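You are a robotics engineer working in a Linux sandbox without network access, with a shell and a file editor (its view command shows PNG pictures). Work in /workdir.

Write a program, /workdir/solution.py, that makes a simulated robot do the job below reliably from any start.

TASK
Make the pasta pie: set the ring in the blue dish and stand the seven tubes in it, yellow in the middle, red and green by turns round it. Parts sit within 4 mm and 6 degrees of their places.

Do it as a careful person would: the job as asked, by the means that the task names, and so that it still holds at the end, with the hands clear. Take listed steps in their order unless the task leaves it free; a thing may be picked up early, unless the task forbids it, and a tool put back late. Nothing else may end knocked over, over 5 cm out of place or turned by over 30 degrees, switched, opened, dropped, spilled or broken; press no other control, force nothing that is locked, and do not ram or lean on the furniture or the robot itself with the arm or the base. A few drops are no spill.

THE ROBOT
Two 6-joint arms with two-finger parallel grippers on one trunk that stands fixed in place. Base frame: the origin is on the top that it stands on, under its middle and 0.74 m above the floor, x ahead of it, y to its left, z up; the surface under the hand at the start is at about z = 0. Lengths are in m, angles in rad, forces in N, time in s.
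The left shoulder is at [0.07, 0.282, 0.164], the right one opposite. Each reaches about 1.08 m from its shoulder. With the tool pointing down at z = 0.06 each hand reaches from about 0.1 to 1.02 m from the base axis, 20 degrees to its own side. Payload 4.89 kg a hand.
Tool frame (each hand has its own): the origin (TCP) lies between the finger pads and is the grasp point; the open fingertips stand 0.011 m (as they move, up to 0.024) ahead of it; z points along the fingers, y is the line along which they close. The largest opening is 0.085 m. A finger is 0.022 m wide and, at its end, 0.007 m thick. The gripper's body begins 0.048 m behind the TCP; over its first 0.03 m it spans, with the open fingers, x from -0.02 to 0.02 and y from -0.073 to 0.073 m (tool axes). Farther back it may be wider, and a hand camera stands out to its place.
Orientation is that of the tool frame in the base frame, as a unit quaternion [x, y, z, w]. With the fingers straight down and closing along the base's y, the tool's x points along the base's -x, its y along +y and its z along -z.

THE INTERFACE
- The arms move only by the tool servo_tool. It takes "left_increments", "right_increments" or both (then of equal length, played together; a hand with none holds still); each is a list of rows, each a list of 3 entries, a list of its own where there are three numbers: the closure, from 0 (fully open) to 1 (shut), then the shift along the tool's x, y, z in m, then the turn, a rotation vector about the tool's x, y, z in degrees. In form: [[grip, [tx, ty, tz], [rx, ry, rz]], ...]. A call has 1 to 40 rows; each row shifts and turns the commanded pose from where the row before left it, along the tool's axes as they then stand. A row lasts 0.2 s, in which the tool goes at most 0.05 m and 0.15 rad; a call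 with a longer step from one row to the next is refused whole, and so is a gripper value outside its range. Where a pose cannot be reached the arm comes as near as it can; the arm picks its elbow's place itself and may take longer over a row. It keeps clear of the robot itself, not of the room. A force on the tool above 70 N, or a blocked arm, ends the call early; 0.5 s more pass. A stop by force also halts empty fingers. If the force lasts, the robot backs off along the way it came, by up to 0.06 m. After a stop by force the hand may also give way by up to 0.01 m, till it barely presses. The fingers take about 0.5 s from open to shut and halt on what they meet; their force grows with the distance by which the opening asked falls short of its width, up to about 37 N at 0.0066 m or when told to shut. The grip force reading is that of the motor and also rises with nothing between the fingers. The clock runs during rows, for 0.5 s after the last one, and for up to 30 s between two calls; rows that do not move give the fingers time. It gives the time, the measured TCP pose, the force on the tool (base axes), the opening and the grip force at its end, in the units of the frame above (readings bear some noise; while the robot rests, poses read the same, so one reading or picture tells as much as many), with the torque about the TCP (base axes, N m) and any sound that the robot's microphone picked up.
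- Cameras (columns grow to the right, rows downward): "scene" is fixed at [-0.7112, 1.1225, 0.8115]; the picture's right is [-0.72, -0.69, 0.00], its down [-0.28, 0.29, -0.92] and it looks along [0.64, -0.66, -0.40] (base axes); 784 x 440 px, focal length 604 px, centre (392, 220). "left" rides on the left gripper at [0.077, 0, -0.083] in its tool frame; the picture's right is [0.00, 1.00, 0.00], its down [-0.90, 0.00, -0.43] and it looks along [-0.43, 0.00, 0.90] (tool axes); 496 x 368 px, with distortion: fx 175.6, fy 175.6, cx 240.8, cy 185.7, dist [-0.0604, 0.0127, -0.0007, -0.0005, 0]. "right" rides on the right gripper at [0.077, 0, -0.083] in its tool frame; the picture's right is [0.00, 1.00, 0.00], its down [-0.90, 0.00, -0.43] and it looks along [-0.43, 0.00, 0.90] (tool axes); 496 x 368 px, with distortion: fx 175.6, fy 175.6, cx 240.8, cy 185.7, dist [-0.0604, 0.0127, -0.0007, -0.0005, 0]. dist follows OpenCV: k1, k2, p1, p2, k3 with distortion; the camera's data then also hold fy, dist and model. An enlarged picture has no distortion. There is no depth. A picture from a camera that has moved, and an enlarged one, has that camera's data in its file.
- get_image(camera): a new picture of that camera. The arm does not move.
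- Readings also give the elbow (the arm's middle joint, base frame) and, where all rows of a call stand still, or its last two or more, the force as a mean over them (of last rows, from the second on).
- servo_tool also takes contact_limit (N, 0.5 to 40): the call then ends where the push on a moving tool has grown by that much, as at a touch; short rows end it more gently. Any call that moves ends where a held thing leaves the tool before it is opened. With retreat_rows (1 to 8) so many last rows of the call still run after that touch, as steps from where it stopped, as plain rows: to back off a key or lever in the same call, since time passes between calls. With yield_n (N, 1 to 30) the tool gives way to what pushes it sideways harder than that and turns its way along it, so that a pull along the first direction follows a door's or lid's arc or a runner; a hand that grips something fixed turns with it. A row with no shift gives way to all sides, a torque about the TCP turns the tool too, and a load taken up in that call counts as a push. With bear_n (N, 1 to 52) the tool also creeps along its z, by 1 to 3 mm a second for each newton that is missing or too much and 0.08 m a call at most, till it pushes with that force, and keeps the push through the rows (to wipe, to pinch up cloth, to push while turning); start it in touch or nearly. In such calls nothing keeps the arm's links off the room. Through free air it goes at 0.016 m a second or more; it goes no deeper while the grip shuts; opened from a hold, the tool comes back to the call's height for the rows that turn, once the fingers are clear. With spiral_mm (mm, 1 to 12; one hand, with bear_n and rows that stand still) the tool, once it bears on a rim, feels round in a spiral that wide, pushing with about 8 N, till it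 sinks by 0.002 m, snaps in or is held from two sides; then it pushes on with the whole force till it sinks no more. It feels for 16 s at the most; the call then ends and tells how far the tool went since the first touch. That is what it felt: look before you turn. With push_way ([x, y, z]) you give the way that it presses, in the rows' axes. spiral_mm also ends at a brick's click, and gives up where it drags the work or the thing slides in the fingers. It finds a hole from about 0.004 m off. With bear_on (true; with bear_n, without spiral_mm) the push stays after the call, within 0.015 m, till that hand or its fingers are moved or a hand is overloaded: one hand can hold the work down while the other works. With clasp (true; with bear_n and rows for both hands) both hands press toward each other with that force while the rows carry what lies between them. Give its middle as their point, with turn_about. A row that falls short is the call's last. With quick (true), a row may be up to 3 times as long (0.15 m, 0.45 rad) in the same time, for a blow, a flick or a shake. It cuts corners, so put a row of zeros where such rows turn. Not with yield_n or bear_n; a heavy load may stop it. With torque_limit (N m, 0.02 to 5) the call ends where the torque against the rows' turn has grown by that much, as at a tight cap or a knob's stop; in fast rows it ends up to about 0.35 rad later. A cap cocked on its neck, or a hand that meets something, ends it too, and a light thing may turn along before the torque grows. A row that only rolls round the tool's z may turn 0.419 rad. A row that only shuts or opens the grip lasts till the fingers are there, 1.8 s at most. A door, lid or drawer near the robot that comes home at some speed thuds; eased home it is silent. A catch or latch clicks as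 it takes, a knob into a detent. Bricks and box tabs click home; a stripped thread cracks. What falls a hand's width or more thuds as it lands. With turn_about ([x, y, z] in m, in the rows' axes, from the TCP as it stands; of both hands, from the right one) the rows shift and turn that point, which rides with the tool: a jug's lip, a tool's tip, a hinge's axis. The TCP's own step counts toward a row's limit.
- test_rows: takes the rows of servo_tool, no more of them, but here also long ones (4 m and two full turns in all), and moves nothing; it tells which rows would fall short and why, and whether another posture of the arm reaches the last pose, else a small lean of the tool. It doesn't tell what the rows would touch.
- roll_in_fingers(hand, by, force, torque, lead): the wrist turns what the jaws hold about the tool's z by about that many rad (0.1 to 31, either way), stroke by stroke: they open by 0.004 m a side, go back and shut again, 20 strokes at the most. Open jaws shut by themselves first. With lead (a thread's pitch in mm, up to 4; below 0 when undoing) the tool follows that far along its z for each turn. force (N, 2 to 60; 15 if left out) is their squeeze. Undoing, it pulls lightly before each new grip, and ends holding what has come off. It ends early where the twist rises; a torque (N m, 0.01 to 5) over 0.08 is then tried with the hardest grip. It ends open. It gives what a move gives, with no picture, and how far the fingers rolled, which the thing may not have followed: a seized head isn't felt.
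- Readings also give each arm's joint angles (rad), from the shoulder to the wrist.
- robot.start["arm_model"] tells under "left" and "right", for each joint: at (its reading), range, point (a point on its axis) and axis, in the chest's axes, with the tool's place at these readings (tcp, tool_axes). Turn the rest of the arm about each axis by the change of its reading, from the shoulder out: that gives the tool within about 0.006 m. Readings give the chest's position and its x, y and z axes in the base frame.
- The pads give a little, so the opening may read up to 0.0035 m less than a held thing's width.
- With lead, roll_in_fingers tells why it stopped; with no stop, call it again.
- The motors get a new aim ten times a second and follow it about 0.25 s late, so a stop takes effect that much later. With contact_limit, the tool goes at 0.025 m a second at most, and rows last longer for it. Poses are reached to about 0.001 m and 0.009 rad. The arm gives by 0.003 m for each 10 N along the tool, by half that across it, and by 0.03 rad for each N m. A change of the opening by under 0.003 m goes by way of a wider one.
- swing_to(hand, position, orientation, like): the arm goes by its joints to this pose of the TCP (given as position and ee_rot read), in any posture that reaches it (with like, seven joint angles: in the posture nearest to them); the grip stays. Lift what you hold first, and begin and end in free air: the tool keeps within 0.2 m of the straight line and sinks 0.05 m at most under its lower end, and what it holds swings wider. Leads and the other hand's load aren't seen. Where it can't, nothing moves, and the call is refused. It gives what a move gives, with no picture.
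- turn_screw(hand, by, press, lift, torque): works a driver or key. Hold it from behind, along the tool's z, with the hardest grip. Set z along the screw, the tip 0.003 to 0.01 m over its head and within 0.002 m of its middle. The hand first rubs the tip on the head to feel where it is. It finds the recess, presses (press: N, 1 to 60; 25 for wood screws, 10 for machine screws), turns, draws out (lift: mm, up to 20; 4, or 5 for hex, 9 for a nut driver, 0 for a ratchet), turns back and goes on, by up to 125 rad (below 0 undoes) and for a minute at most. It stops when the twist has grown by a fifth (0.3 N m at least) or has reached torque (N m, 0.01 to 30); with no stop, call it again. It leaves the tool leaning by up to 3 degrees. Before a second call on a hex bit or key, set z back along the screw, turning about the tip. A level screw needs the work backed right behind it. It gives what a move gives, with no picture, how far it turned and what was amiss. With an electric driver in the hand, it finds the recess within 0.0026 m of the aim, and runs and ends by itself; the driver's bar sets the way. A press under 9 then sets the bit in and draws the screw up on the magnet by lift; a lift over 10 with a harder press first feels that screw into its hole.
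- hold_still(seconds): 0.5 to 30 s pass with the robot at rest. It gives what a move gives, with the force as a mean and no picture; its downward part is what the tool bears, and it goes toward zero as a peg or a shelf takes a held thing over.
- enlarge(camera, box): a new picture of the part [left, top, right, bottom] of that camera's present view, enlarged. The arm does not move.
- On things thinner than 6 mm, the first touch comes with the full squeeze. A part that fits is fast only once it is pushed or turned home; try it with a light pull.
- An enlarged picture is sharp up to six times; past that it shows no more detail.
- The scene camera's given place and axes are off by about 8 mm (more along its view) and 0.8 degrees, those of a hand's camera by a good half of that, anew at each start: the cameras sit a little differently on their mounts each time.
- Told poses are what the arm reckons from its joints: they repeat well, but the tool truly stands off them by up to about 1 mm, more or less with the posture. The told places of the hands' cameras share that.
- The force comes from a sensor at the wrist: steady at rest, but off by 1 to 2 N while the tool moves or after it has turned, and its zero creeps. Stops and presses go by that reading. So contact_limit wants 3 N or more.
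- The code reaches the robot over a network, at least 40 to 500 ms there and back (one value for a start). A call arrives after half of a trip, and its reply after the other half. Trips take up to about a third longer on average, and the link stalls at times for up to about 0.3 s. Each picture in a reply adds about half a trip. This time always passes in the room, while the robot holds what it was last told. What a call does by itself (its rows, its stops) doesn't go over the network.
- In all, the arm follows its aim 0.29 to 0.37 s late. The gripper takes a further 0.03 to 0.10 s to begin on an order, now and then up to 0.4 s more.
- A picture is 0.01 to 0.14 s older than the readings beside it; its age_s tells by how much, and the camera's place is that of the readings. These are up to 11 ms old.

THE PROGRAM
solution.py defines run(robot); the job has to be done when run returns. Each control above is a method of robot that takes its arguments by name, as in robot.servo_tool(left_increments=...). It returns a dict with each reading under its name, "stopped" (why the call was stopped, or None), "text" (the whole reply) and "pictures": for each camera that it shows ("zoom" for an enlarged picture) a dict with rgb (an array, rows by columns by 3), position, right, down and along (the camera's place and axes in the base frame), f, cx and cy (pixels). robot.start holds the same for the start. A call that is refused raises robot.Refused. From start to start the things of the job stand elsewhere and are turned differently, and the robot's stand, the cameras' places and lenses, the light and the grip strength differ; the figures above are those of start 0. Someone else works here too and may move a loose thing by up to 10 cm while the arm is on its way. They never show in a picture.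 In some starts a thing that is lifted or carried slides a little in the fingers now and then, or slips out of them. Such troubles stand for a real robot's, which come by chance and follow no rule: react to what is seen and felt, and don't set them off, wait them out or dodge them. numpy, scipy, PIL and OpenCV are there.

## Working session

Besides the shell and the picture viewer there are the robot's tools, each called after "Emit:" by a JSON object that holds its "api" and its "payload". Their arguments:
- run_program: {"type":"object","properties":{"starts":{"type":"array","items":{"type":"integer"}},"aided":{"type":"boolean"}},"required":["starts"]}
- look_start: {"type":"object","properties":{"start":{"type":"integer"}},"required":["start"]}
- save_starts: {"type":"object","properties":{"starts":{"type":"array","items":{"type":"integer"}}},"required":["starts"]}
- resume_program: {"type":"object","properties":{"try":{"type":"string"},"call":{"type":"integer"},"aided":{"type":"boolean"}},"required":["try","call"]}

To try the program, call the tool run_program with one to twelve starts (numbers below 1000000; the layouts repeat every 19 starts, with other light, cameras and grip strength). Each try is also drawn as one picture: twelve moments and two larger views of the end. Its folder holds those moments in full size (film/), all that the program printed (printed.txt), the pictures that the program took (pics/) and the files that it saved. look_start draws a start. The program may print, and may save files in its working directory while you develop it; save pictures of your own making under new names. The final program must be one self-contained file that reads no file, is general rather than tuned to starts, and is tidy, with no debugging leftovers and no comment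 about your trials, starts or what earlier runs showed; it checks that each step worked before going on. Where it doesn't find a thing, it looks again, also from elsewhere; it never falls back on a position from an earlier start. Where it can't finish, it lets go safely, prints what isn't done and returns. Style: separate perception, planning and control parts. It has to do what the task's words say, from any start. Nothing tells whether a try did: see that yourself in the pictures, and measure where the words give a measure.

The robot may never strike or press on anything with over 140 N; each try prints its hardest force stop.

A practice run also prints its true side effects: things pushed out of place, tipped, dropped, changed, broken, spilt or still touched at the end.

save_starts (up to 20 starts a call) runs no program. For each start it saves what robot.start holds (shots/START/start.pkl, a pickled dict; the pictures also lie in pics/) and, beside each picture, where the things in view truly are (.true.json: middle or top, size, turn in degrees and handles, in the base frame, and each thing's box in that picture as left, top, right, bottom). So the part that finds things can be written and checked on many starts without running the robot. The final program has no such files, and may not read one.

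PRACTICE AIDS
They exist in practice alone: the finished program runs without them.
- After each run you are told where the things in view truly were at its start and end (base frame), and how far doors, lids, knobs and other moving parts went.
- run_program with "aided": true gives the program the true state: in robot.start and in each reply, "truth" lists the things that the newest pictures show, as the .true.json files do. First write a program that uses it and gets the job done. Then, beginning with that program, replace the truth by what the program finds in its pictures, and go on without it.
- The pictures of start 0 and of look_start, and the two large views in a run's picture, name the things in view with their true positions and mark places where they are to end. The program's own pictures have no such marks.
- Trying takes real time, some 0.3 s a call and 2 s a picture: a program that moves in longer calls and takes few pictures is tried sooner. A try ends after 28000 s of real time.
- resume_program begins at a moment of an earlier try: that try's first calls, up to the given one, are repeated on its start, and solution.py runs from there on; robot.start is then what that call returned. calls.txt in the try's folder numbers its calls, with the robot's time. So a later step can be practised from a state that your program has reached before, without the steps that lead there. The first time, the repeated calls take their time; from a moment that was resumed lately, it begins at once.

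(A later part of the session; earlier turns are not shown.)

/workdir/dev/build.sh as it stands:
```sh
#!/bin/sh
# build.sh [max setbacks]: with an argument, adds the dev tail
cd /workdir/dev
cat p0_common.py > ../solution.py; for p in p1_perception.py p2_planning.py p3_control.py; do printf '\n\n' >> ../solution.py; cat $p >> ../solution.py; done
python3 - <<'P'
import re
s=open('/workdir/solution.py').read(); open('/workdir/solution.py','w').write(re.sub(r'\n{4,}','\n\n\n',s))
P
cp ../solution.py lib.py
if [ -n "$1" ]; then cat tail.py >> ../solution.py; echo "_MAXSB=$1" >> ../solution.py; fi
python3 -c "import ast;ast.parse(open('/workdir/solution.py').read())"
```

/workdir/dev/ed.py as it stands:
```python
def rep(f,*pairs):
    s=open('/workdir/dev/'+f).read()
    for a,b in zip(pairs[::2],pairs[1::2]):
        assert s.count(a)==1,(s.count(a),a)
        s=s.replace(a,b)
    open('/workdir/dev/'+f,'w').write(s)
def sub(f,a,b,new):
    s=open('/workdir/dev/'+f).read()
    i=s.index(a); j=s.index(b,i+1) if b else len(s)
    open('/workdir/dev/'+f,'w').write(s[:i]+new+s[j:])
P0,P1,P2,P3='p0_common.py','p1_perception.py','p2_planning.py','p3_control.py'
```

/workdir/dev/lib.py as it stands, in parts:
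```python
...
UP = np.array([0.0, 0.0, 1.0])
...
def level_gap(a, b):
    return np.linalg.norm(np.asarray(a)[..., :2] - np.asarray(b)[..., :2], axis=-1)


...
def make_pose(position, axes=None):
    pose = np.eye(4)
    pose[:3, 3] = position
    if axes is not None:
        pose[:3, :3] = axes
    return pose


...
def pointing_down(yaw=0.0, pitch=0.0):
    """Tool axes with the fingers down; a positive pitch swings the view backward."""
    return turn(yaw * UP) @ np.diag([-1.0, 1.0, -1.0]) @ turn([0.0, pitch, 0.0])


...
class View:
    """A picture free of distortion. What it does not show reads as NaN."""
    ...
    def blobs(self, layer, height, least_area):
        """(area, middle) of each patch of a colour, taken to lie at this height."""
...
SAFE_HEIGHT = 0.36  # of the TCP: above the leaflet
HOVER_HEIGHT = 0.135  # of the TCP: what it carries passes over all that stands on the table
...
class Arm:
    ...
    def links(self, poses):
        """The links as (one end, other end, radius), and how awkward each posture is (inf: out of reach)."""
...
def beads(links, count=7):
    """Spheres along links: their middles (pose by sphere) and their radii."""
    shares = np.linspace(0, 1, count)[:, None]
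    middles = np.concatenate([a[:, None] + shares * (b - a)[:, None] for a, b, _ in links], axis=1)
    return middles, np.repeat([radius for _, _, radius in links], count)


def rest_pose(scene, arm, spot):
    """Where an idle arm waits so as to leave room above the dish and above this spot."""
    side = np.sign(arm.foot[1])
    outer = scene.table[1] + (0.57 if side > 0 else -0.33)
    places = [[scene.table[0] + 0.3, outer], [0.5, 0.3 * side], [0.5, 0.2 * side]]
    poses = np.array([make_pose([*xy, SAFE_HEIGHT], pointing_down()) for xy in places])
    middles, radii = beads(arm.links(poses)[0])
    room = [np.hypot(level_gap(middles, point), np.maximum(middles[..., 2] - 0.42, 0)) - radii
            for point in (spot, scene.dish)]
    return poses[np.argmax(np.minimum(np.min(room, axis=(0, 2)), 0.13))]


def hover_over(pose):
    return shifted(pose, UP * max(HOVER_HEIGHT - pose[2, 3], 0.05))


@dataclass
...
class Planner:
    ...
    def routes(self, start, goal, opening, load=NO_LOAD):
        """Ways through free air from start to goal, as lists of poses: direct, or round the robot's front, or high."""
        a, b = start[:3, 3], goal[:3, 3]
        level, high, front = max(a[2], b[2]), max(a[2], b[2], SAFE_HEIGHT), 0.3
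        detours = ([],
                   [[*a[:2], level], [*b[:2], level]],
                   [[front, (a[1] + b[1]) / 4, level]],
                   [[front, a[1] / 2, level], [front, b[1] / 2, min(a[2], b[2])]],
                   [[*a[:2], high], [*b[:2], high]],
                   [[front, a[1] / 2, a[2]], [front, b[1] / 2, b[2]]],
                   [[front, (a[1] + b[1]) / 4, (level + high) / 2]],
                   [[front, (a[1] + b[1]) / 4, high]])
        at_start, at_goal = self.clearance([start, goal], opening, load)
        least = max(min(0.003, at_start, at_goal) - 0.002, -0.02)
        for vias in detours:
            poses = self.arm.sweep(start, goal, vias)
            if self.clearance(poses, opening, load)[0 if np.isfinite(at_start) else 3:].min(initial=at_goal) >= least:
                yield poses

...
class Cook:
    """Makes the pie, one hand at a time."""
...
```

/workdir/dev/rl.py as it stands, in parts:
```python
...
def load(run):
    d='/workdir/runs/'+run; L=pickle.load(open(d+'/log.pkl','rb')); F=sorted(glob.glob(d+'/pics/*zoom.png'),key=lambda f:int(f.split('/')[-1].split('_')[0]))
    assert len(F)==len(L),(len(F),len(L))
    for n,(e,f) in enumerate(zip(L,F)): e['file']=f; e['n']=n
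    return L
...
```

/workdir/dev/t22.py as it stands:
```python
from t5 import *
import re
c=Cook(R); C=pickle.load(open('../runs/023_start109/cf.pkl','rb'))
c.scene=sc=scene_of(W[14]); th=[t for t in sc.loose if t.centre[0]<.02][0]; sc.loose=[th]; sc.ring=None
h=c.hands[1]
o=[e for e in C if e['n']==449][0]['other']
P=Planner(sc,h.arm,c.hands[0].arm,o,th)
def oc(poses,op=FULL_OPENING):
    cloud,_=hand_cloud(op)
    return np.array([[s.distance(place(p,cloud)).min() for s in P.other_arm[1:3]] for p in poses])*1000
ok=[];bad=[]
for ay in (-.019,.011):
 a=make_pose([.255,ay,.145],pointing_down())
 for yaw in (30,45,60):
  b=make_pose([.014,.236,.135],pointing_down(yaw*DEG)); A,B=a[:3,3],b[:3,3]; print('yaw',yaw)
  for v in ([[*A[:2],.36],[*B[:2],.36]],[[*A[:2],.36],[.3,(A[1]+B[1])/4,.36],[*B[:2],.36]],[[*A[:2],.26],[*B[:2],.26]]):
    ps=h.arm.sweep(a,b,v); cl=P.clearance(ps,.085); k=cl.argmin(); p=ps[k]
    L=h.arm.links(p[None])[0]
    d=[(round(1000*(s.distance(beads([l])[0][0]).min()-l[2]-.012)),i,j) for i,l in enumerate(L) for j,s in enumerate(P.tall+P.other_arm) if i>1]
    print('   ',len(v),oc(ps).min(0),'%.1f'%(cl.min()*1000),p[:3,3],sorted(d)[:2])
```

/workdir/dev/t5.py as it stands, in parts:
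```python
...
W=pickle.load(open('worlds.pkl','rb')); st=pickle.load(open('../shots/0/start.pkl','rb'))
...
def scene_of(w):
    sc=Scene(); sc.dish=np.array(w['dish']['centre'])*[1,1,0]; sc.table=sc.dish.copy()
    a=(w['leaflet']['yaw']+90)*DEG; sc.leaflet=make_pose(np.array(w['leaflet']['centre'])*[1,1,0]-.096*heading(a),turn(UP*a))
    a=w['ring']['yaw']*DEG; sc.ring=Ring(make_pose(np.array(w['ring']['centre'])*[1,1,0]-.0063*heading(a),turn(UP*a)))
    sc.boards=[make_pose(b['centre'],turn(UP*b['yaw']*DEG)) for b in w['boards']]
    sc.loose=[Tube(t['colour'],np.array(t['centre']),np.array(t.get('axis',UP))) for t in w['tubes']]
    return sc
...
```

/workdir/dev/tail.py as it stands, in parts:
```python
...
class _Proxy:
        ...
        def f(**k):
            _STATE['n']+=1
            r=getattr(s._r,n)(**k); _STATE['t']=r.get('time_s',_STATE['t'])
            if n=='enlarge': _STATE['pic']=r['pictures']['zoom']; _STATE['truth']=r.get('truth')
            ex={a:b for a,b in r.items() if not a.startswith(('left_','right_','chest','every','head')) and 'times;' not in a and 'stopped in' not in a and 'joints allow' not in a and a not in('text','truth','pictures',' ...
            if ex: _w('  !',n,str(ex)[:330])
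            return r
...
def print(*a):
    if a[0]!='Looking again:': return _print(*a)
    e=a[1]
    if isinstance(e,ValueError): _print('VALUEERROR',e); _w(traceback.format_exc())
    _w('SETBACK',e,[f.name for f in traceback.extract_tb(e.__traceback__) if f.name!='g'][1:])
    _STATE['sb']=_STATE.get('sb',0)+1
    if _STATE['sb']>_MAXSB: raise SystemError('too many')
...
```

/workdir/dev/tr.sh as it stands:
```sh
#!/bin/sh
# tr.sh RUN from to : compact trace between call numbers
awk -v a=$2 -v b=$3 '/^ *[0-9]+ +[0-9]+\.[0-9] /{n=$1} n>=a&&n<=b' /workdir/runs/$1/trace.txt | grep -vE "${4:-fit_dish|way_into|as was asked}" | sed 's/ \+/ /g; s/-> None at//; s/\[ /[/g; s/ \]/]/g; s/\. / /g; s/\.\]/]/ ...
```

```bash
cd /workdir/dev; python3 - <<'E'
from ed import *
sub(P2,'    outer = scene.table[1]','\n\n\ndef hover_over','''    corner = scene.table + [0.3, 0.57 if side > 0 else -0.33, 0.0]
    places = [corner + UP * SAFE_HEIGHT, [0.5, 0.3 * side, SAFE_HEIGHT], [0.5, 0.2 * side, SAFE_HEIGHT]]
    if side > 0:
        places.append(corner + UP * (HOVER_HEIGHT + 0.03))  # here the elbow leans farthest out
    poses = np.array([make_pose(position, pointing_down()) for position in places])
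    middles, radii = beads(arm.links(poses)[0])
    room = np.minimum([np.hypot(level_gap(middles, point), np.maximum(middles[..., 2] - 0.42, 0)) - radii
                       for point in (spot, scene.dish)], 0.13)
    return poses[np.argmax(room.min((0, 2)) + 0.1 * room.mean((0, 2)))]''')
E
./build.sh; sed -i "s/^o=\[e for.*/o=rest_pose(sc,c.hands[0].arm,th.centre); print(o[:3,3])/; s/for v in (\[\[\*A/for v in ([],[[.3,(A[1]+B[1])\/4,.145]],[[*A/" t22.py; python3 t22.py; cat > t20.py <<'E'
from t5 import *
c=Cook(R)
for s in range(19):
    sc=scene_of(W[s])
    for p in [sc.dish]+[th.centre for th in [sc.ring]+sc.loose]:
        r=rest_pose(sc,c.hands[0].arm,p)
        if r[2,3]<.3: print(s,p,r[:3,3])
E
python3 t20.py
```

```text
[0.55 0.58 0.17]
yaw 30
    0 [23.04 31.96] -4.6 [0.1  0.14 0.14] [(-5, 5, 1), (7, 4, 1)]
    1 [-8.33 17.36] -23.1 [0.12 0.17 0.14] [(25, 5, 1), (26, 6, 10)]
    2 [35.07 38.42] -5.5 [0.1  0.15 0.36] [(-6, 5, 1), (6, 4, 1)]
    3 [35.07 38.42] 18.1 [0.09 0.19 0.36] [(18, 5, 1), (32, 4, 1)]
    2 [35.07 38.42] -5.6 [0.1  0.15 0.26] [(-6, 5, 1), (6, 4, 1)]
yaw 45
    0 [24.   35.13] -4.6 [0.1  0.14 0.14] [(-5, 5, 1), (7, 4, 1)]
    1 [ 3.3  20.04] -11.4 [0.12 0.17 0.14] [(25, 5, 1), (26, 6, 10)]
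    2 [33.32 35.39] -5.5 [0.1  0.15 0.36] [(-6, 5, 1), (6, 4, 1)]
    3 [33.32 35.39] 18.1 [0.09 0.19 0.36] [(18, 5, 1), (32, 4, 1)]
    2 [33.32 35.39] -5.6 [0.1  0.15 0.26] [(-6, 5, 1), (6, 4, 1)]
yaw 60
    0 [24.23 32.75] -4.6 [0.1  0.14 0.14] [(-5, 5, 1), (7, 4, 1)]
    1 [ 4.74 22.63] -9.2 [0.15 0.15 0.14] [(37, 5, 1), (43, 6, 10)]
    2 [27.77 35.87] -5.5 [0.1  0.15 0.36] [(-6, 5, 1), (6, 4, 1)]
    3 [27.77 35.87] 13.0 [0.01 0.24 0.14] [(38, 3, 1), (43, 5, 1)]
    2 [27.77 35.87] -5.6 [0.1  0.15 0.26] [(-6, 5, 1), (6, 4, 1)]
yaw 30
    0 [12.85 29.84] -1.9 [0.11 0.15 0.14] [(3, 5, 1), (15, 4, 1)]
    1 [-13.13  14.34] -27.5 [0.13 0.17 0.14] [(25, 6, 10), (28, 5, 1)]
    2 [35.07 38.42] 2.0 [0.08 0.17 0.36] [(2, 5, 1), (16, 4, 1)]
    3 [35.07 38.42] 19.8 [0.08 0.2  0.36] [(20, 5, 1), (34, 4, 1)]
    2 [35.07 38.42] 0.7 [0.09 0.16 0.26] [(1, 5, 1), (14, 4, 1)]
yaw 45
    0 [19.73 32.09] 1.0 [0.09 0.17 0.14] [(1, 5, 1), (14, 4, 1)]
    1 [-1.91 18.83] -16.7 [0.13 0.17 0.14] [(25, 6, 10), (28, 5, 1)]
    2 [33.32 35.39] 2.0 [0.08 0.17 0.36] [(2, 5, 1), (16, 4, 1)]
    3 [33.32 35.39] 18.3 [0.01 0.24 0.14] [(38, 3, 1), (43, 5, 1)]
    2 [33.32 35.39] 0.7 [0.09 0.16 0.26] [(1, 5, 1), (14, 4, 1)]
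yaw 60
    0 [20.87 31.03] 1.0 [0.09 0.17 0.14] [(1, 5, 1), (14, 4, 1)]
    1 [ 7.53 20.79] -7.5 [0.1  0.18 0.14] [(18, 6, 10), (21, 5, 1)]
    2 [27.77 35.87] 2.0 [0.08 0.17 0.36] [(2, 5, 1), (16, 4, 1)]
    3 [27.77 35.87] 13.0 [0.01 0.24 0.14] [(38, 3, 1), (43, 5, 1)]
    2 [27.77 35.87] 0.7 [0.09 0.16 0.26] [(1, 5, 1), (14, 4, 1)]
14 [0.01 0.24 0.02] [0.55 0.58 0.17]
```

```bash
cd /workdir/dev; python3 - <<'E'
from ed import *
rep(P2,'''                   [[front, (a[1] + b[1]) / 4, high]])
''','''                   [[front, (a[1] + b[1]) / 4, high]],
                   [[*a[:2], high], [front, (a[1] + b[1]) / 4, high], [*b[:2], high]])
''')
E
./build.sh 10
```

```text
(no output)
```

Emit:
{"api": "run_program", "payload": {"starts": [90,128], "aided": true}}

```text
start 90: the program ran to its end; ended at 616 s after 392 calls; force stops 0; side effects: none; picture: runs/024_start90/film.png
truly, at the start (base frame, m): baking ring middle [0.255, 0.43, 0.017], turned -149.0 degrees; filled pasta tube middle [0.305, -0.202, 0.034], turned -86.0 degrees; filled pasta tube middle [0.014, 0.236, 0.024], turned 46.0 degrees; filled pasta tube middle [0.257, 0.164, 0.034], turned -135.0 degrees; filled pasta tube middle [0.253, -0.132, 0.034], turned -144.0 degrees; filled pasta tube middle [0.218, 0.231, 0.034], turned 35.0 degrees; filled pasta tube middle [0.326, -0.144, 0.034], turned -161.0 degrees; filled pasta tube middle [0.062, -0.07, 0.024], turned 66.0 degrees; leaflet middle [0.498, 0.034, 0.133], turned -102.0 degrees; iron pie dish middle [0.255, 0.011, 0.009], turned -90.0 degrees; floured board middle [0.268, -0.172, 0.005], turned -86.0 degrees
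truly, at the end (base frame, m): baking ring middle [0.253, 0.005, 0.025], turned -108.0 degrees; filled pasta tube middle [0.253, 0.012, 0.032], turned -79.0 degrees; filled pasta tube middle [0.227, -0.004, 0.032], turned 61.0 degrees; filled pasta tube middle [0.281, 0.027, 0.032], turned 68.0 degrees; filled pasta tube middle [0.254, 0.042, 0.032], turned -120.0 degrees; filled pasta tube middle [0.226, 0.026, 0.032], turned 71.0 degrees; filled pasta tube middle [0.282, -0.004, 0.032], turned -121.0 degrees; filled pasta tube middle [0.255, -0.019, 0.032], turned 5.0 degrees; leaflet middle [0.498, 0.034, 0.133], turned -102.0 degrees; floured board middle [0.268, -0.172, 0.005], turned -86.0 degrees; floured board middle [0.228, 0.18, 0.005], turned -90.0 degrees
The pasta pie is made.
setbacks 1

start 128: the program ran to its end; ended at 620 s after 373 calls; force stops 0; side effects: none; picture: runs/024_start128/film.png
truly, at the start (base frame, m): baking ring middle [0.255, 0.43, 0.017], turned -149.0 degrees; filled pasta tube middle [0.305, -0.202, 0.034], turned -86.0 degrees; filled pasta tube middle [0.014, 0.236, 0.024], turned 46.0 degrees; filled pasta tube middle [0.257, 0.164, 0.034], turned -135.0 degrees; filled pasta tube middle [0.253, -0.132, 0.034], turned -144.0 degrees; filled pasta tube middle [0.218, 0.231, 0.034], turned 35.0 degrees; filled pasta tube middle [0.326, -0.144, 0.034], turned -161.0 degrees; filled pasta tube middle [0.062, -0.07, 0.024], turned 66.0 degrees; leaflet middle [0.498, 0.034, 0.133], turned -102.0 degrees; iron pie dish middle [0.255, 0.011, 0.009], turned -90.0 degrees; floured board middle [0.268, -0.172, 0.005], turned -86.0 degrees; floured board middle [0.228, 0.18, 0.005], turned -90.0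 degrees
truly, at the end (base frame, m): baking ring middle [0.253, 0.005, 0.025], turned -108.0 degrees; filled pasta tube middle [0.255, 0.011, 0.032], turned -51.0 degrees; filled pasta tube middle [0.227, -0.005, 0.032], turned 61.0 degrees; filled pasta tube middle [0.282, 0.027, 0.032], turned -145.0 degrees; filled pasta tube middle [0.254, 0.042, 0.032], turned -123.0 degrees; filled pasta tube middle [0.228, 0.026, 0.032], turned 25.0 degrees; filled pasta tube middle [0.282, -0.003, 0.032], turned -121.0 degrees; filled pasta tube middle [0.255, -0.021, 0.032], turned 25.0 degrees; leaflet middle [0.498, 0.034, 0.133], turned -102.0 degrees; floured board middle [0.268, -0.172, 0.005], turned -86.0 degrees; floured board middle [0.228, 0.18, 0.005], turned -90.0 degrees
The pasta pie is made.
setbacks 0
```

```bash
cd /workdir/runs; for r in 024_start90 024_start128; do W=220 ../dev/tr.sh $r 1 640 | grep -E "SETBACK|test_rows|r\[1[345]\.[0-9] 23.*choose|choose \[r\[1[345]" | cut -d' ' -f2- | sed "s/'row [0-9, ]*(/(/; s/short by.*//; s/{'//; s/ hand would fall short'://" | awk '{k=$3 $4 $9 $10 $11 $12 $13; if($3=="!" && k==last){c++; next} if(c)print "   x"c; c=0; last=k; print} END{if(c)print "   x"c}'; done; ../dev/build.sh; awk 'length>120{print FNR}' ../solution.py
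```

```text
128 188.9 SETBACK the fingers do not hold what they should ['next_step', 'add_tube', 'stand_in_pie', 'take', 'check_hold']
346 542.1 choose [r[14.1 237.5 24]] -> [r[14.1 237.5 24], right] (1.6s)
354 555.6 choose [r[14.1 237.5 24]] -> [r[14.1 237.5 24], right] (1.7s)
357 560.3 ! test_rows right (row 15: the arm would meet the other arm; 
   x2
327 544.5 choose [r[15.4 235.9 24]] -> [r[15.4 235.9 24], right] (1.6s)
335 558.2 choose [r[15.4 235.9 24]] -> [r[15.4 235.9 24], right] (1.6s)
338 563.0 ! test_rows right (row 15: the arm would meet the other arm; 
   x2
```

Emit:
{"api": "run_program", "payload": {"starts": [200,201,202,203,204,205,206,207,208,209,210,211]}}

```text
start 200: the program ran to its end; ended at 606 s after 339 calls; force stops 0; side effects: none; picture: runs/025_start200/film.png
truly, at the start (base frame, m): baking ring middle [0.344, 0.398, 0.017], turned 100.0 degrees; filled pasta tube middle [0.453, -0.183, 0.024], turned 110.0 degrees; filled pasta tube middle [0.337, 0.236, 0.034], turned -4.0 degrees; filled pasta tube middle [0.469, 0.1, 0.015], turned 13.0 degrees; filled pasta tube middle [0.336, -0.135, 0.034], turned 136.0 degrees; filled pasta tube middle [0.44, -0.124, 0.015], turned 90.0 degrees; filled pasta tube middle [0.235, -0.298, 0.024], turned 94.0 degrees; leaflet middle [0.636, 0.039, 0.133], turned -90.0 degrees; iron pie dish middle [0.355, 0.011, 0.009], turned -90.0 degrees; floured board middle [0.334, -0.157, 0.005], turned -89.0 degrees; floured board middle [0.388, 0.184, 0.005], turned -78.0 degrees
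truly, at the end (base frame, m): baking ring middle [0.353, 0.006, 0.025], turned -109.0 degrees; filled pasta tube middle [0.354, 0.012, 0.032], turned 113.0 degrees; filled pasta tube middle [0.355, 0.042, 0.032], turned -28.0 degrees; filled pasta tube middle [0.355, -0.019, 0.032], turned -25.0 degrees; filled pasta tube middle [0.382, -0.003, 0.032], turned 111.0 degrees; filled pasta tube middle [0.381, 0.027, 0.032], turned 53.0 degrees; filled pasta tube middle [0.329, -0.004, 0.032], turned 136.0 degrees; filled pasta tube middle [0.328, 0.026, 0.032], turned 164.0 degrees; floured board middle [0.388, 0.184, 0.005], turned -78.0 degrees; floured board middle [0.334, -0.157, 0.005], turned -89.0 degrees; leaflet middle [0.636, 0.039, 0.133], turned -90.0 degrees
The pasta pie is made.

start 201: the program ran to its end; ended at 651 s after 391 calls; force stops 0; side effects: none; picture: runs/025_start201/film.png
truly, at the start (base frame, m): baking ring middle [0.243, 0.279, 0.017], turned 137.0 degrees; filled pasta tube middle [0.407, -0.255, 0.024], turned -144.0 degrees; filled pasta tube middle [0.126, 0.121, 0.024], turned 121.0 degrees; filled pasta tube middle [0.409, 0.076, 0.024], turned -28.0 degrees; filled pasta tube middle [0.152, -0.162, 0.024], turned 19.0 degrees; filled pasta tube middle [0.19, -0.039, 0.024], turned -60.0 degrees; filled pasta tube middle [0.327, -0.248, 0.034], turned -77.0 degrees; filled pasta tube middle [0.283, -0.389, 0.024], turned -2.0 degrees; leaflet middle [0.583, -0.033, 0.133], turned -96.0 degrees; floured board middle [0.305, 0.086, 0.005], turned -90.0 degrees; floured board middle [0.306, -0.291, 0.005], turned -87.0 degrees; iron pie dish middle [0.305, -0.089, 0.009], turned -90.0 degrees
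truly, at the end (base frame, m): baking ring middle [0.303, -0.095, 0.025], turned -109.0 degrees; filled pasta tube middle [0.304, -0.089, 0.032], turned -116.0 degrees; filled pasta tube middle [0.331, -0.105, 0.032], turned 116.0 degrees; filled pasta tube middle [0.331, -0.074, 0.032], turned -43.0 degrees; filled pasta tube middle [0.305, -0.058, 0.032], turned 59.0 degrees; filled pasta tube middle [0.278, -0.073, 0.032], turned 10.0 degrees; filled pasta tube middle [0.278, -0.105, 0.032], turned -63.0 degrees; filled pasta tube middle [0.304, -0.12, 0.032], turned 27.0 degrees; floured board middle [0.306, -0.291, 0.005], turned -87.0 degrees; leaflet middle [0.583, -0.033, 0.133], turned -96.0 degrees; iron pie dish middle [0.305, -0.089, 0.009], turned -90.0 degrees; floured board middle [0.305, 0.086, 0.005], turned -90.0 degrees
The pasta pie is made.

start 202: the program ran to its end; ended at 664 s after 409 calls; force stops 0; side effects: none; picture: runs/025_start202/film.png
truly, at the start (base frame, m): baking ring middle [0.214, 0.329, 0.017], turned -177.0 degrees; filled pasta tube middle [0.303, -0.373, 0.024], turned -171.0 degrees; filled pasta tube middle [0.155, 0.18, 0.034], turned -103.0 degrees; filled pasta tube middle [0.312, 0.081, 0.024], turned -171.0 degrees; filled pasta tube middle [0.08, -0.123, 0.015], turned -109.0 degrees; filled pasta tube middle [0.156, 0.12, 0.034], turned 70.0 degrees; filled pasta tube middle [0.277, -0.14, 0.024], turned -122.0 degrees; filled pasta tube middle [0.137, -0.27, 0.034], turned 161.0 degrees; leaflet middle [0.518, 0.025, 0.133], turned -86.0 degrees
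truly, at the end (base frame, m): baking ring middle [0.253, -0.045, 0.025], turned -111.0 degrees; filled pasta tube middle [0.256, -0.04, 0.032], turned -115.0 degrees; filled pasta tube middle [0.282, -0.055, 0.032], turned -137.0 degrees; filled pasta tube middle [0.282, -0.024, 0.032], turned -176.0 degrees; filled pasta tube middle [0.23, -0.055, 0.032], turned -7.0 degrees; filled pasta tube middle [0.229, -0.024, 0.032], turned 61.0 degrees; filled pasta tube middle [0.256, -0.008, 0.032], turned -125.0 degrees; filled pasta tube middle [0.256, -0.072, 0.032], turned 88.0 degrees; leaflet middle [0.518, 0.025, 0.133], turned -86.0 degrees
Looking again: the fingers do not hold what they should
The pasta pie is made.

start 203: the program ran to its end; ended at 849 s after 484 calls; force stops 0; side effects: none; picture: runs/025_start203/film.png
truly, at the start (base frame, m): baking ring middle [0.486, 0.413, 0.017], turned 135.0 degrees; filled pasta tube middle [0.23, -0.249, 0.015], turned -179.0 degrees; filled pasta tube middle [0.278, 0.238, 0.034], turned -50.0 degrees; filled pasta tube middle [0.436, 0.209, 0.024], turned 137.0 degrees; filled pasta tube middle [0.353, -0.091, 0.024], turned -144.0 degrees; filled pasta tube middle [0.243, 0.084, 0.015], turned 138.0 degrees; filled pasta tube middle [0.247, -0.111, 0.034], turned -82.0 degrees; filled pasta tube middle [0.189, -0.254, 0.015], turned -177.0 degrees; leaflet middle [0.587, 0.102, 0.133], turned -90.0 degrees; iron pie dish middle [0.355, 0.011, 0.009], turned -90.0 degrees; floured board middle [0.217, -0.147, 0.005], turned -82.0 degrees
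truly, at the end (base frame, m): baking ring middle [0.353, 0.005, 0.025], turned -109.0 degrees; filled pasta tube middle [0.355, 0.012, 0.032], turned -7.0 degrees; filled pasta tube middle [0.329, -0.006, 0.032], turned -72.0 degrees; filled pasta tube middle [0.327, 0.026, 0.032], turned 55.0 degrees; filled pasta tube middle [0.382, -0.003, 0.032], turned -170.0 degrees; filled pasta tube middle [0.381, 0.027, 0.032], turned -34.0 degrees; filled pasta tube middle [0.354, 0.042, 0.032], turned -62.0 degrees; filled pasta tube middle [0.355, -0.02, 0.032], turned -150.0 degrees; leaflet middle [0.587, 0.102, 0.133], turned -90.0 degrees; floured board middle [0.297, 0.206, 0.005], turned -59.0 degrees; floured board middle [0.217, -0.147, 0.005], turned -82.0 degrees
Looking again: the fingers do not hold what they should
Looking again: the fingers do not hold what they should
The pasta pie is made.

start 204: the program ran to its end; ended at 687 s after 373 calls; force stops 0; side effects: none; picture: runs/025_start204/film.png
truly, at the start (base frame, m): baking ring middle [0.255, 0.43, 0.017], turned -149.0 degrees; filled pasta tube middle [0.305, -0.202, 0.034], turned -86.0 degrees; filled pasta tube middle [0.014, 0.236, 0.024], turned 46.0 degrees; filled pasta tube middle [0.257, 0.164, 0.034], turned -135.0 degrees; filled pasta tube middle [0.253, -0.132, 0.034], turned -144.0 degrees; filled pasta tube middle [0.218, 0.231, 0.034], turned 35.0 degrees; filled pasta tube middle [0.326, -0.144, 0.034], turned -161.0 degrees; filled pasta tube middle [0.062, -0.07, 0.024], turned 66.0 degrees; leaflet middle [0.498, 0.034, 0.133], turned -102.0 degrees
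truly, at the end (base frame, m): baking ring middle [0.253, 0.005, 0.025], turned -109.0 degrees; filled pasta tube middle [0.253, 0.012, 0.032], turned -52.0 degrees; filled pasta tube middle [0.228, -0.004, 0.032], turned 60.0 degrees; filled pasta tube middle [0.281, 0.026, 0.032], turned -144.0 degrees; filled pasta tube middle [0.254, 0.043, 0.032], turned -123.0 degrees; filled pasta tube middle [0.227, 0.026, 0.032], turned 26.0 degrees; filled pasta tube middle [0.282, -0.005, 0.032], turned -121.0 degrees; filled pasta tube middle [0.254, -0.019, 0.032], turned 23.0 degrees; leaflet middle [0.498, 0.034, 0.133], turned -102.0 degrees; floured board middle [0.268, -0.172, 0.005], turned -86.0 degrees; floured board middle [0.228, 0.18, 0.005], turned -90.0 degrees
The pasta pie is made.

start 205: the program ran to its end; ended at 901 s after 450 calls; force stops 0; side effects: none; picture: runs/025_start205/film.png
truly, at the start (base frame, m): baking ring middle [0.268, 0.293, 0.017], turned -133.0 degrees; filled pasta tube middle [0.559, -0.304, 0.024], turned 170.0 degrees; filled pasta tube middle [0.238, 0.134, 0.034], turned -105.0 degrees; filled pasta tube middle [0.438, 0.028, 0.024], turned -44.0 degrees; filled pasta tube middle [0.325, -0.264, 0.034], turned 151.0 degrees; filled pasta tube middle [0.242, -0.104, 0.024], turned 176.0 degrees; filled pasta tube middle [0.405, -0.347, 0.024], turned -98.0 degrees; filled pasta tube middle [0.454, -0.269, 0.024], turned -143.0 degrees; leaflet middle [0.61, 0.018, 0.133], turned -80.0 degrees; floured board middle [0.314, 0.095, 0.005], turned -82.0 degrees; floured board middle [0.308, -0.234, 0.005], turned -94.0 degrees; iron pie dish middle [0.355, -0.089, 0.009], turned -90.0 degrees
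truly, at the end (base frame, m): baking ring middle [0.352, -0.095, 0.025], turned -110.0 degrees; filled pasta tube middle [0.354, -0.089, 0.032], turned -161.0 degrees; filled pasta tube middle [0.326, -0.105, 0.032], turned 19.0 degrees; filled pasta tube middle [0.354, -0.12, 0.032], turned -150.0 degrees; filled pasta tube middle [0.382, -0.104, 0.032], turned 142.0 degrees; filled pasta tube middle [0.381, -0.073, 0.032], turned -164.0 degrees; filled pasta tube middle [0.354, -0.059, 0.032], turned -92.0 degrees; filled pasta tube middle [0.327, -0.074, 0.032], turned -113.0 degrees; floured board middle [0.308, -0.234, 0.005], turned -94.0 degrees; iron pie dish middle [0.355, -0.089, 0.009], turned -90.0 degrees; floured board middle [0.313, 0.096, 0.005], turned -81.0 degrees; leaflet middle [0.61, 0.018, 0.133], turned -80.0 degrees
Looking again: stopped in row 5 (left hand): the held thing left the tool; the commanded pose is now the measured one
Looking again: stopped in row 11 (right hand): the held thing left the tool; the commanded pose is now the measured one
The pasta pie is made.

start 206: the program ran to its end; ended at 727 s after 457 calls; force stops 0; side effects: none; picture: runs/025_start206/film.png
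truly, at the start (base frame, m): baking ring middle [0.425, 0.347, 0.017], turned -171.0 degrees; filled pasta tube middle [0.458, -0.323, 0.015], turned 98.0 degrees; filled pasta tube middle [0.189, 0.178, 0.024], turned 76.0 degrees; filled pasta tube middle [0.404, 0.071, 0.015], turned 9.0 degrees; filled pasta tube middle [0.305, -0.187, 0.034], turned 63.0 degrees; filled pasta tube middle [0.113, -0.027, 0.024], turned 141.0 degrees; filled pasta tube middle [0.43, -0.176, 0.015], turned 100.0 degrees; filled pasta tube middle [0.152, -0.13, 0.024], turned 13.0 degrees; leaflet middle [0.569, -0.03, 0.133], turned -91.0 degrees; floured board middle [0.34, -0.238, 0.005], turned -74.0 degrees; iron pie dish middle [0.305, -0.039, 0.009], turned -90.0 degrees; floured board middle [0.346, 0.162, 0.005], turned -80.0 degrees
truly, at the end (base frame, m): baking ring middle [0.303, -0.045, 0.025], turned -111.0 degrees; filled pasta tube middle [0.304, -0.039, 0.032], turned -8.0 degrees; filled pasta tube middle [0.304, -0.007, 0.032], turned 5.0 degrees; filled pasta tube middle [0.304, -0.07, 0.032], turned 166.0 degrees; filled pasta tube middle [0.331, -0.055, 0.032], turned 53.0 degrees; filled pasta tube middle [0.279, -0.023, 0.032], turned 31.0 degrees; filled pasta tube middle [0.278, -0.054, 0.032], turned 78.0 degrees; filled pasta tube middle [0.331, -0.023, 0.032], turned 34.0 degrees; floured board middle [0.34, -0.238, 0.005], turned -74.0 degrees; floured board middle [0.346, 0.162, 0.005], turned -80.0 degrees; leaflet middle [0.569, -0.03, 0.133], turned -91.0 degrees
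Looking again: the fingers do not hold what they should
Looking again: the fingers do not hold what they should
The pasta pie is made.

start 207: the program ran to its end; ended at 974 s after 597 calls; force stops 0; side effects: none; picture: runs/025_start207/film.png
truly, at the start (base frame, m): baking ring middle [0.289, 0.282, 0.017], turned -106.0 degrees; filled pasta tube middle [0.491, -0.344, 0.024], turned -173.0 degrees; filled pasta tube middle [0.364, 0.109, 0.034], turned -92.0 degrees; filled pasta tube middle [0.455, -0.123, 0.024], turned -30.0 degrees; filled pasta tube middle [0.344, -0.203, 0.034], turned 76.0 degrees; filled pasta tube middle [0.394, 0.056, 0.034], turned -128.0 degrees; filled pasta tube middle [0.459, -0.22, 0.024], turned -67.0 degrees; filled pasta tube middle [0.179, -0.232, 0.024], turned 167.0 degrees; floured board middle [0.397, 0.076, 0.005], turned -92.0 degrees; leaflet middle [0.609, -0.061, 0.133], turned -86.0 degrees; floured board middle [0.355, -0.264, 0.005], turned -90.0 degrees; iron pie dish middle [0.355, -0.089, 0.009], turned -90.0 degrees
truly, at the end (base frame, m): baking ring middle [0.353, -0.094, 0.025], turned -109.0 degrees; filled pasta tube middle [0.353, -0.089, 0.032], turned -175.0 degrees; filled pasta tube middle [0.379, -0.105, 0.032], turned -87.0 degrees; filled pasta tube middle [0.381, -0.074, 0.032], turned -16.0 degrees; filled pasta tube middle [0.327, -0.106, 0.032], turned 86.0 degrees; filled pasta tube middle [0.327, -0.074, 0.032], turned -143.0 degrees; filled pasta tube middle [0.354, -0.059, 0.032], turned -89.0 degrees; filled pasta tube middle [0.354, -0.12, 0.032], turned -92.0 degrees; floured board middle [0.355, -0.264, 0.005], turned -90.0 degrees; leaflet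 middle [0.609, -0.061, 0.133], turned -86.0 degrees; iron pie dish middle [0.355, -0.089, 0.009], turned -90.0 degrees; floured board middle [0.397, 0.076, 0.005], turned -92.0 degrees
Looking again: the fingers do not hold what they should
Looking again: the fingers do not hold what they should
Looking again: stopped in row 11 (right hand): the held thing left the tool; the commanded pose is now the measured one
Looking again: the fingers do not hold what they should
The pasta pie is made.

start 208: the program ran to its end; ended at 663 s after 330 calls; force stops 0; side effects: none; picture: runs/025_start208/film.png
truly, at the start (base frame, m): baking ring middle [0.261, 0.346, 0.017], turned -45.0 degrees; filled pasta tube middle [0.478, -0.201, 0.015], turned -92.0 degrees; filled pasta tube middle [0.235, 0.092, 0.024], turned -32.0 degrees; filled pasta tube middle [0.428, 0.102, 0.034], turned -94.0 degrees; filled pasta tube middle [0.333, -0.16, 0.034], turned -94.0 degrees; filled pasta tube middle [0.351, 0.081, 0.034], turned -67.0 degrees; filled pasta tube middle [0.403, -0.165, 0.034], turned -94.0 degrees; leaflet middle [0.604, -0.06, 0.133], turned -88.0 degrees; floured board middle [0.365, -0.194, 0.005], turned -94.0 degrees; iron pie dish middle [0.355, -0.039, 0.009], turned -90.0 degrees; floured board middle [0.395, 0.136, 0.005], turned -94.0 degrees
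truly, at the end (base frame, m): baking ring middle [0.353, -0.044, 0.025], turned -109.0 degrees; filled pasta tube middle [0.354, -0.038, 0.032], turned -149.0 degrees; filled pasta tube middle [0.328, -0.055, 0.032], turned -53.0 degrees; filled pasta tube middle [0.381, -0.023, 0.032], turned -105.0 degrees; filled pasta tube middle [0.382, -0.053, 0.032], turned -104.0 degrees; filled pasta tube middle [0.328, -0.024, 0.032], turned -27.0 degrees; filled pasta tube middle [0.355, -0.008, 0.032], turned -89.0 degrees; filled pasta tube middle [0.356, -0.07, 0.032], turned -16.0 degrees; floured board middle [0.365, -0.194, 0.005], turned -94.0 degrees; floured board middle [0.395, 0.136, 0.005], turned -94.0 degrees; leaflet middle [0.604, -0.06, 0.133], turned -88.0 degrees; iron pie dish middle [0.355, -0.039, 0.009], turned -90.0 degrees
The pasta pie is made.

start 209: the program ran to its end; ended at 592 s after 322 calls; force stops 0; side effects: none; picture: runs/025_start209/film.png
truly, at the start (base frame, m): baking ring middle [0.314, 0.337, 0.017], turned -62.0 degrees; filled pasta tube middle [0.432, -0.274, 0.034], turned 38.0 degrees; filled pasta tube middle [0.426, 0.208, 0.024], turned -54.0 degrees; filled pasta tube middle [0.436, 0.087, 0.024], turned 171.0 degrees; filled pasta tube middle [0.265, -0.26, 0.024], turned -78.0 degrees; filled pasta tube middle [0.297, 0.064, 0.034], turned -177.0 degrees; filled pasta tube middle [0.409, -0.206, 0.034], turned 39.0 degrees; filled pasta tube middle [0.289, -0.362, 0.024], turned 166.0 degrees; leaflet middle [0.64, -0.119, 0.133], turned -87.0 degrees; floured board middle [0.413, -0.237, 0.005], turned -84.0 degrees; iron pie dish middle [0.355, -0.089, 0.009], turned -90.0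 degrees
truly, at the end (base frame, m): baking ring middle [0.354, -0.094, 0.025], turned -108.0 degrees; filled pasta tube middle [0.357, -0.088, 0.032], turned 67.0 degrees; filled pasta tube middle [0.382, -0.104, 0.032], turned -109.0 degrees; filled pasta tube middle [0.382, -0.073, 0.032], turned 161.0 degrees; filled pasta tube middle [0.328, -0.105, 0.032], turned -66.0 degrees; filled pasta tube middle [0.328, -0.073, 0.032], turned -122.0 degrees; filled pasta tube middle [0.355, -0.057, 0.032], turned 43.0 degrees; filled pasta tube middle [0.355, -0.121, 0.032], turned -119.0 degrees; floured board middle [0.413, -0.237, 0.005], turned -84.0 degrees; leaflet middle [0.64, -0.119, 0.133], turned -87.0 degrees; iron pie dish middle [0.355, -0.089, 0.009], turned -90.0 degrees; floured board middle [0.315, 0.076, 0.005], turned -88.0 degrees
The pasta pie is made.

start 210: the program ran to its end; ended at 526 s after 311 calls; force stops 0; side effects: none; picture: runs/025_start210/film.png
truly, at the start (base frame, m): baking ring middle [0.351, 0.245, 0.017], turned 79.0 degrees; filled pasta tube middle [0.401, -0.389, 0.024], turned -48.0 degrees; filled pasta tube middle [0.317, 0.097, 0.034], turned 46.0 degrees; filled pasta tube middle [0.433, 0.02, 0.024], turned 158.0 degrees; filled pasta tube middle [0.345, -0.286, 0.034], turned 121.0 degrees; filled pasta tube middle [0.244, 0.067, 0.034], turned 171.0 degrees; filled pasta tube middle [0.498, -0.29, 0.024], turned 175.0 degrees; filled pasta tube middle [0.441, -0.333, 0.024], turned -2.0 degrees; leaflet middle [0.622, -0.023, 0.133], turned -83.0 degrees; floured board middle [0.307, 0.081, 0.005], turned -90.0 degrees; iron pie dish middle [0.355, -0.089, 0.009], turned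 -90.0 degrees; floured board middle [0.332, -0.255, 0.005], turned -97.0 degrees
truly, at the end (base frame, m): baking ring middle [0.353, -0.095, 0.025], turned -112.0 degrees; filled pasta tube middle [0.355, -0.089, 0.032], turned -4.0 degrees; filled pasta tube middle [0.382, -0.104, 0.032], turned 7.0 degrees; filled pasta tube middle [0.381, -0.074, 0.032], turned 148.0 degrees; filled pasta tube middle [0.328, -0.105, 0.032], turned 153.0 degrees; filled pasta tube middle [0.328, -0.075, 0.032], turned 141.0 degrees; filled pasta tube middle [0.354, -0.059, 0.032], turned 165.0 degrees; filled pasta tube middle [0.354, -0.121, 0.032], turned 58.0 degrees; floured board middle [0.332, -0.255, 0.005], turned -97.0 degrees; iron pie dish middle [0.355, -0.089, 0.009], turned -90.0 degrees; leaflet middle [0.622, -0.023, 0.133], turned -83.0 degrees; floured board middle [0.307, 0.081, 0.005], turned -90.0 degrees
The pasta pie is made.

start 211: the program ran to its end; ended at 612 s after 394 calls; force stops 0; side effects: none; picture: runs/025_start211/film.png
truly, at the start (base frame, m): baking ring middle [0.418, 0.327, 0.017], turned -89.0 degrees; filled pasta tube middle [0.275, -0.258, 0.034], turned 72.0 degrees; filled pasta tube middle [0.234, 0.134, 0.024], turned 122.0 degrees; filled pasta tube middle [0.409, -0.013, 0.015], turned -5.0 degrees; filled pasta tube middle [0.21, -0.12, 0.024], turned -93.0 degrees; filled pasta tube middle [0.224, -0.053, 0.024], turned 124.0 degrees; filled pasta tube middle [0.438, -0.214, 0.024], turned 58.0 degrees; filled pasta tube middle [0.211, -0.318, 0.034], turned -80.0 degrees; leaflet middle [0.619, 0.007, 0.133], turned -79.0 degrees; iron pie dish middle [0.355, -0.089, 0.009], turned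 -90.0 degrees; floured board middle [0.24, -0.281, 0.005], turned -80.0 degrees; floured board middle [0.381, 0.111, 0.005], turned -101.0 degrees
truly, at the end (base frame, m): baking ring middle [0.352, -0.095, 0.025], turned -111.0 degrees; filled pasta tube middle [0.353, -0.088, 0.032], turned 81.0 degrees; filled pasta tube middle [0.353, -0.058, 0.032], turned 52.0 degrees; filled pasta tube middle [0.355, -0.119, 0.032], turned 112.0 degrees; filled pasta tube middle [0.382, -0.104, 0.032], turned -103.0 degrees; filled pasta tube middle [0.38, -0.073, 0.032], turned 144.0 degrees; filled pasta tube middle [0.327, -0.106, 0.032], turned 73.0 degrees; filled pasta tube middle [0.327, -0.074, 0.032], turned 4.0 degrees; floured board middle [0.381, 0.111, 0.005], turned -101.0 degrees; floured board middle [0.24, -0.281, 0.005], turned -80.0 degrees; iron pie dish middle [0.355, -0.089, 0.009], turned -90.0 degrees; leaflet middle [0.619, 0.007, 0.133], turned -79.0 degrees
Looking again: the fingers do not hold what they should
The pasta pie is made.
```

```bash
cd /workdir/runs; for r in 025_start203 025_start206; do echo $r; awk '{s=substr($4,1,1); if(s=="e")printf "E%d ",++n; else if(s=="s") printf "s"; else printf "."} END{print ""}' $r/calls.txt; ls $r/pics | grep zoom.png | sort -n | head -3; done; ls 025_start203/pics | sed 's/^[0-9]*_//' | sort | uniq -c
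```

```text
025_start203
ss.sE1 E2 .sE3 E4 .sE5 E6 .sE7 E8 .s.sE9 .sE10 .sE11 .sE12 .sE13 .sE14 .s.sE15 .sE16 .sE17 .sE18 .sE19 .sE20 .sE21 .sE22 .sE23 E24 .sE25 E26 .sE27 E28 .sE29 E30 .s.sE31 .sE32 .ssssss.sE33 E34 ssss.sE35 .sE36 .sE37 .sssssss.sE38 .sE39 .sE40 E41 .sE42 E43 .sE44 E45 .sE46 E47 .s.sE48 .ssssss.ssssss.ssE49 .ssssss.sE50 E51 sssssss.sE52 .sE53 .sE54 .ssssss.sE55 E56 sssssss.sE57 .sE58 .sE59 .ssssss.sE60 E61 sssssss.sE62 .sE63 .sE64 .ssssss.sssss.sE65 .ssssss.sE66 E67 sssssss.sE68 .sE69 .s.sE70 .ssssss.sssss.s.sE71 .ssssss.sssss.sE72 .sssssss.sE73 .sE74 .sE75 .sE76 .sE77 E78 .sE79 E80 .sE81 E82 .sE83 E84 .s.sE85 .ssssss.sssss.sE86 .ssssss.sE87 E88 sssssss.sE89 .sE90 .s.sE91 .ssssss.sssss.s.sE92 .ssssss.sE93 E94 sssssss.sE95 .sE96 .sE97 .ssssss.sE98 E99 sssssss.sE100 .sE101 .s.s
006_zoom.png
007_zoom.png
010_zoom.png
025_start206
ss.sE1 E2 .sE3 E4 .sE5 E6 .sE7 E8 .s.sE9 .sE10 .sE11 .sE12 .sE13 .sE14 .s.sE15 .sE16 .sE17 .sE18 .sE19 .sE20 .sE21 .sE22 .sE23 E24 .sE25 E26 .sE27 E28 .sE29 E30 .s.sE31 .sE32 .sssssss.sE33 .sE34 .sE35 E36 .sE37 E38 .sE39 E40 .sE41 E42 .s.sE43 .sE44 .ssssss.sE45 E46 ssss.sE47 .sE48 .s.sE49 .ssssss.sE50 E51 sssssss.s.sE52 .sE53 .sE54 .ssssss.sE55 E56 sssssss.sE57 .sE58 .s.sE59 .sE60 .s.sE61 .ssssss.sE62 E63 sssssss.s.sE64 .sE65 .sE66 .ssssss.sE67 E68 sssssss.sE69 .sE70 .sE71 .ssssss.sssss.s.sE72 .sssssss.s.sE73 .sE74 .sE75 E76 .sE77 E78 .sE79 E80 .sE81 E82 .s.sE83 .ssssss.sE84 E85 sssssss.s.sE86 .sE87 .sE88 .ssssss.sssss.s.sE89 .ssssss.sE90 E91 sssssss.s.sE92 .sE93 .s.sE94 .ssssss.sssss.sE95 .sE96 .sE97 .ssssss.sE98 E99 sssssss.sE100 .sE101 .s.s
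006_zoom.png
007_zoom.png
010_zoom.png
      1 left.json
      1 left.png
      1 right.json
      1 right.png
      1 scene.json
      1 scene.png
    101 zoom.json
    101 zoom.png
```

```bash
cd /workdir/dev; cat > mz.py <<'E'
import sys,glob,cv2,numpy as np
ims=[]
for a in sys.argv[1:]:
    r,ks=a.split(':'); F=sorted(glob.glob('/workdir/runs/%s/pics/*zoom.png'%r),key=lambda f:int(f.split('/')[-1].split('_')[0]))
    for k in ks.split(','):
        im=cv2.resize(cv2.imread(F[int(k)-1 if int(k)>0 else int(k)]),(330,245)); cv2.putText(im,r[9:]+':'+k,(4,16),0,.55,(0,255,255),2); ims.append(im)
while len(ims)%4: ims.append(ims[0]*0)
cv2.imwrite('/workdir/dev/mz.png',np.vstack([np.hstack(ims[i:i+4]) for i in range(0,len(ims),4)]))
E
python3 mz.py 025_start203:37,48,72,85 025_start206:32,44,72,83
```

```text
(no output)
```

View /workdir/dev/mz.png

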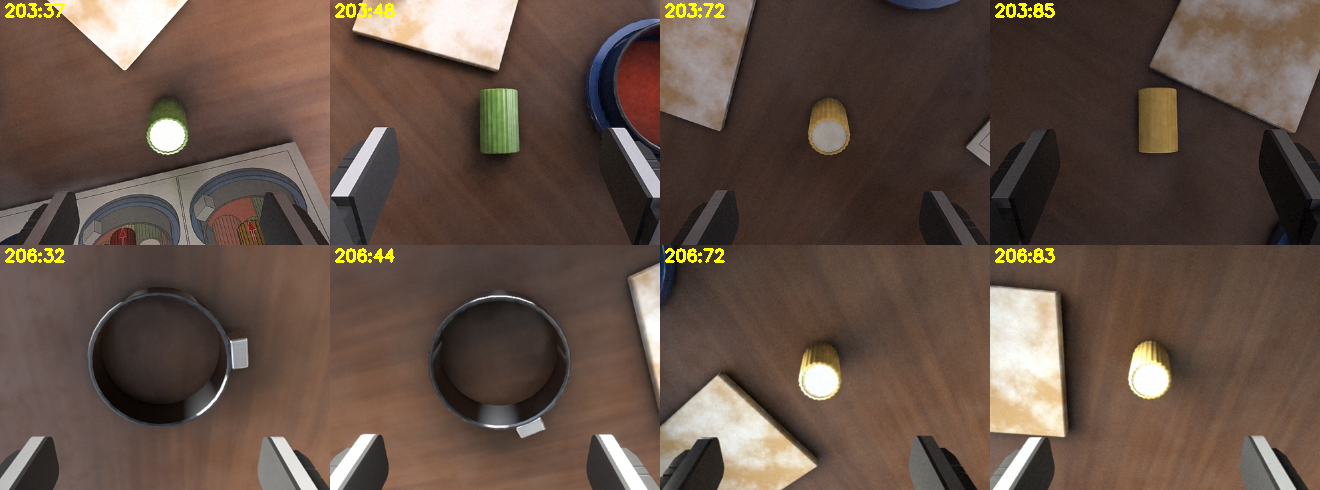

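```bash
cd /workdir/dev; cat > pz.py <<'E'
import sys,glob,cv2,json
from lib import *
np.set_printoptions(precision=3,suppress=True)
def V(r,k):
    F=sorted(glob.glob('/workdir/runs/%s/pics/*zoom.png'%r),key=lambda f:int(f.split('/')[-1].split('_')[0])); f=F[k-1 if k>0 else k]
    d=json.load(open(f[:-3]+'json')); d['rgb']=np.ascontiguousarray(cv2.imread(f)[:,:,::-1]); return View(d,np.zeros(6))
if __name__=='__main__':
  for a in sys.argv[1:]:
    r,c,ks=a.split(':')
    for k in ks.split(','):
        v=V(r,int(k)); print(r,k,[p[:2] for a,p in v.blobs(c,.022,2.5e-4)][:4])
E
python3 pz.py 025_start203:yellow:70,71,72,79,80,81,82,85 025_start203:green:25,26,27,28,37,40,41,42,43 025_start206:yellow:71,72,83;  python3 mz.py 025_start203:70,71,72,73,74,75,77,78
```

```text
025_start203 70 [array([ 0.228, -0.247])]
025_start203 71 [array([ 0.37 , -0.114])]
025_start203 72 [array([ 0.371, -0.141])]
025_start203 79 [array([ 0.331, -0.17 ])]
025_start203 80 [array([ 0.33, -0.17]), array([0.563, 0.322])]
025_start203 81 [array([ 0.327, -0.153])]
025_start203 82 [array([0.307, 0.833]), array([0.307, 0.915]), array([0.387, 0.874]), array([0.387, 0.957])]
025_start203 85 [array([ 0.327, -0.17 ])]
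025_start203 25 [array([ 0.199, -0.252])]
025_start203 26 [array([ 0.199, -0.252]), array([0.248, 0.086]), array([0.44 , 0.211]), array([0.56 , 0.175])]
025_start203 27 [array([ 0.2  , -0.237]), array([0.247, 0.091]), array([0.436, 0.223])]
025_start203 28 [array([0.436, 0.223])]
025_start203 37 [array([0.435, 0.211])]
025_start203 40 [array([ 0.208, -0.224]), array([0.248, 0.088]), array([0.456, 0.21 ])]
025_start203 41 [array([0.456, 0.211])]
025_start203 42 [array([ 0.198, -0.252])]
025_start203 43 [array([ 0.197, -0.252]), array([0.248, 0.086]), array([0.456, 0.206]), array([0.56 , 0.175])]
025_start206 71 [array([ 0.458, -0.327])]
025_start206 72 [array([0.207, 0.114])]
025_start206 83 [array([0.21 , 0.115])]
```

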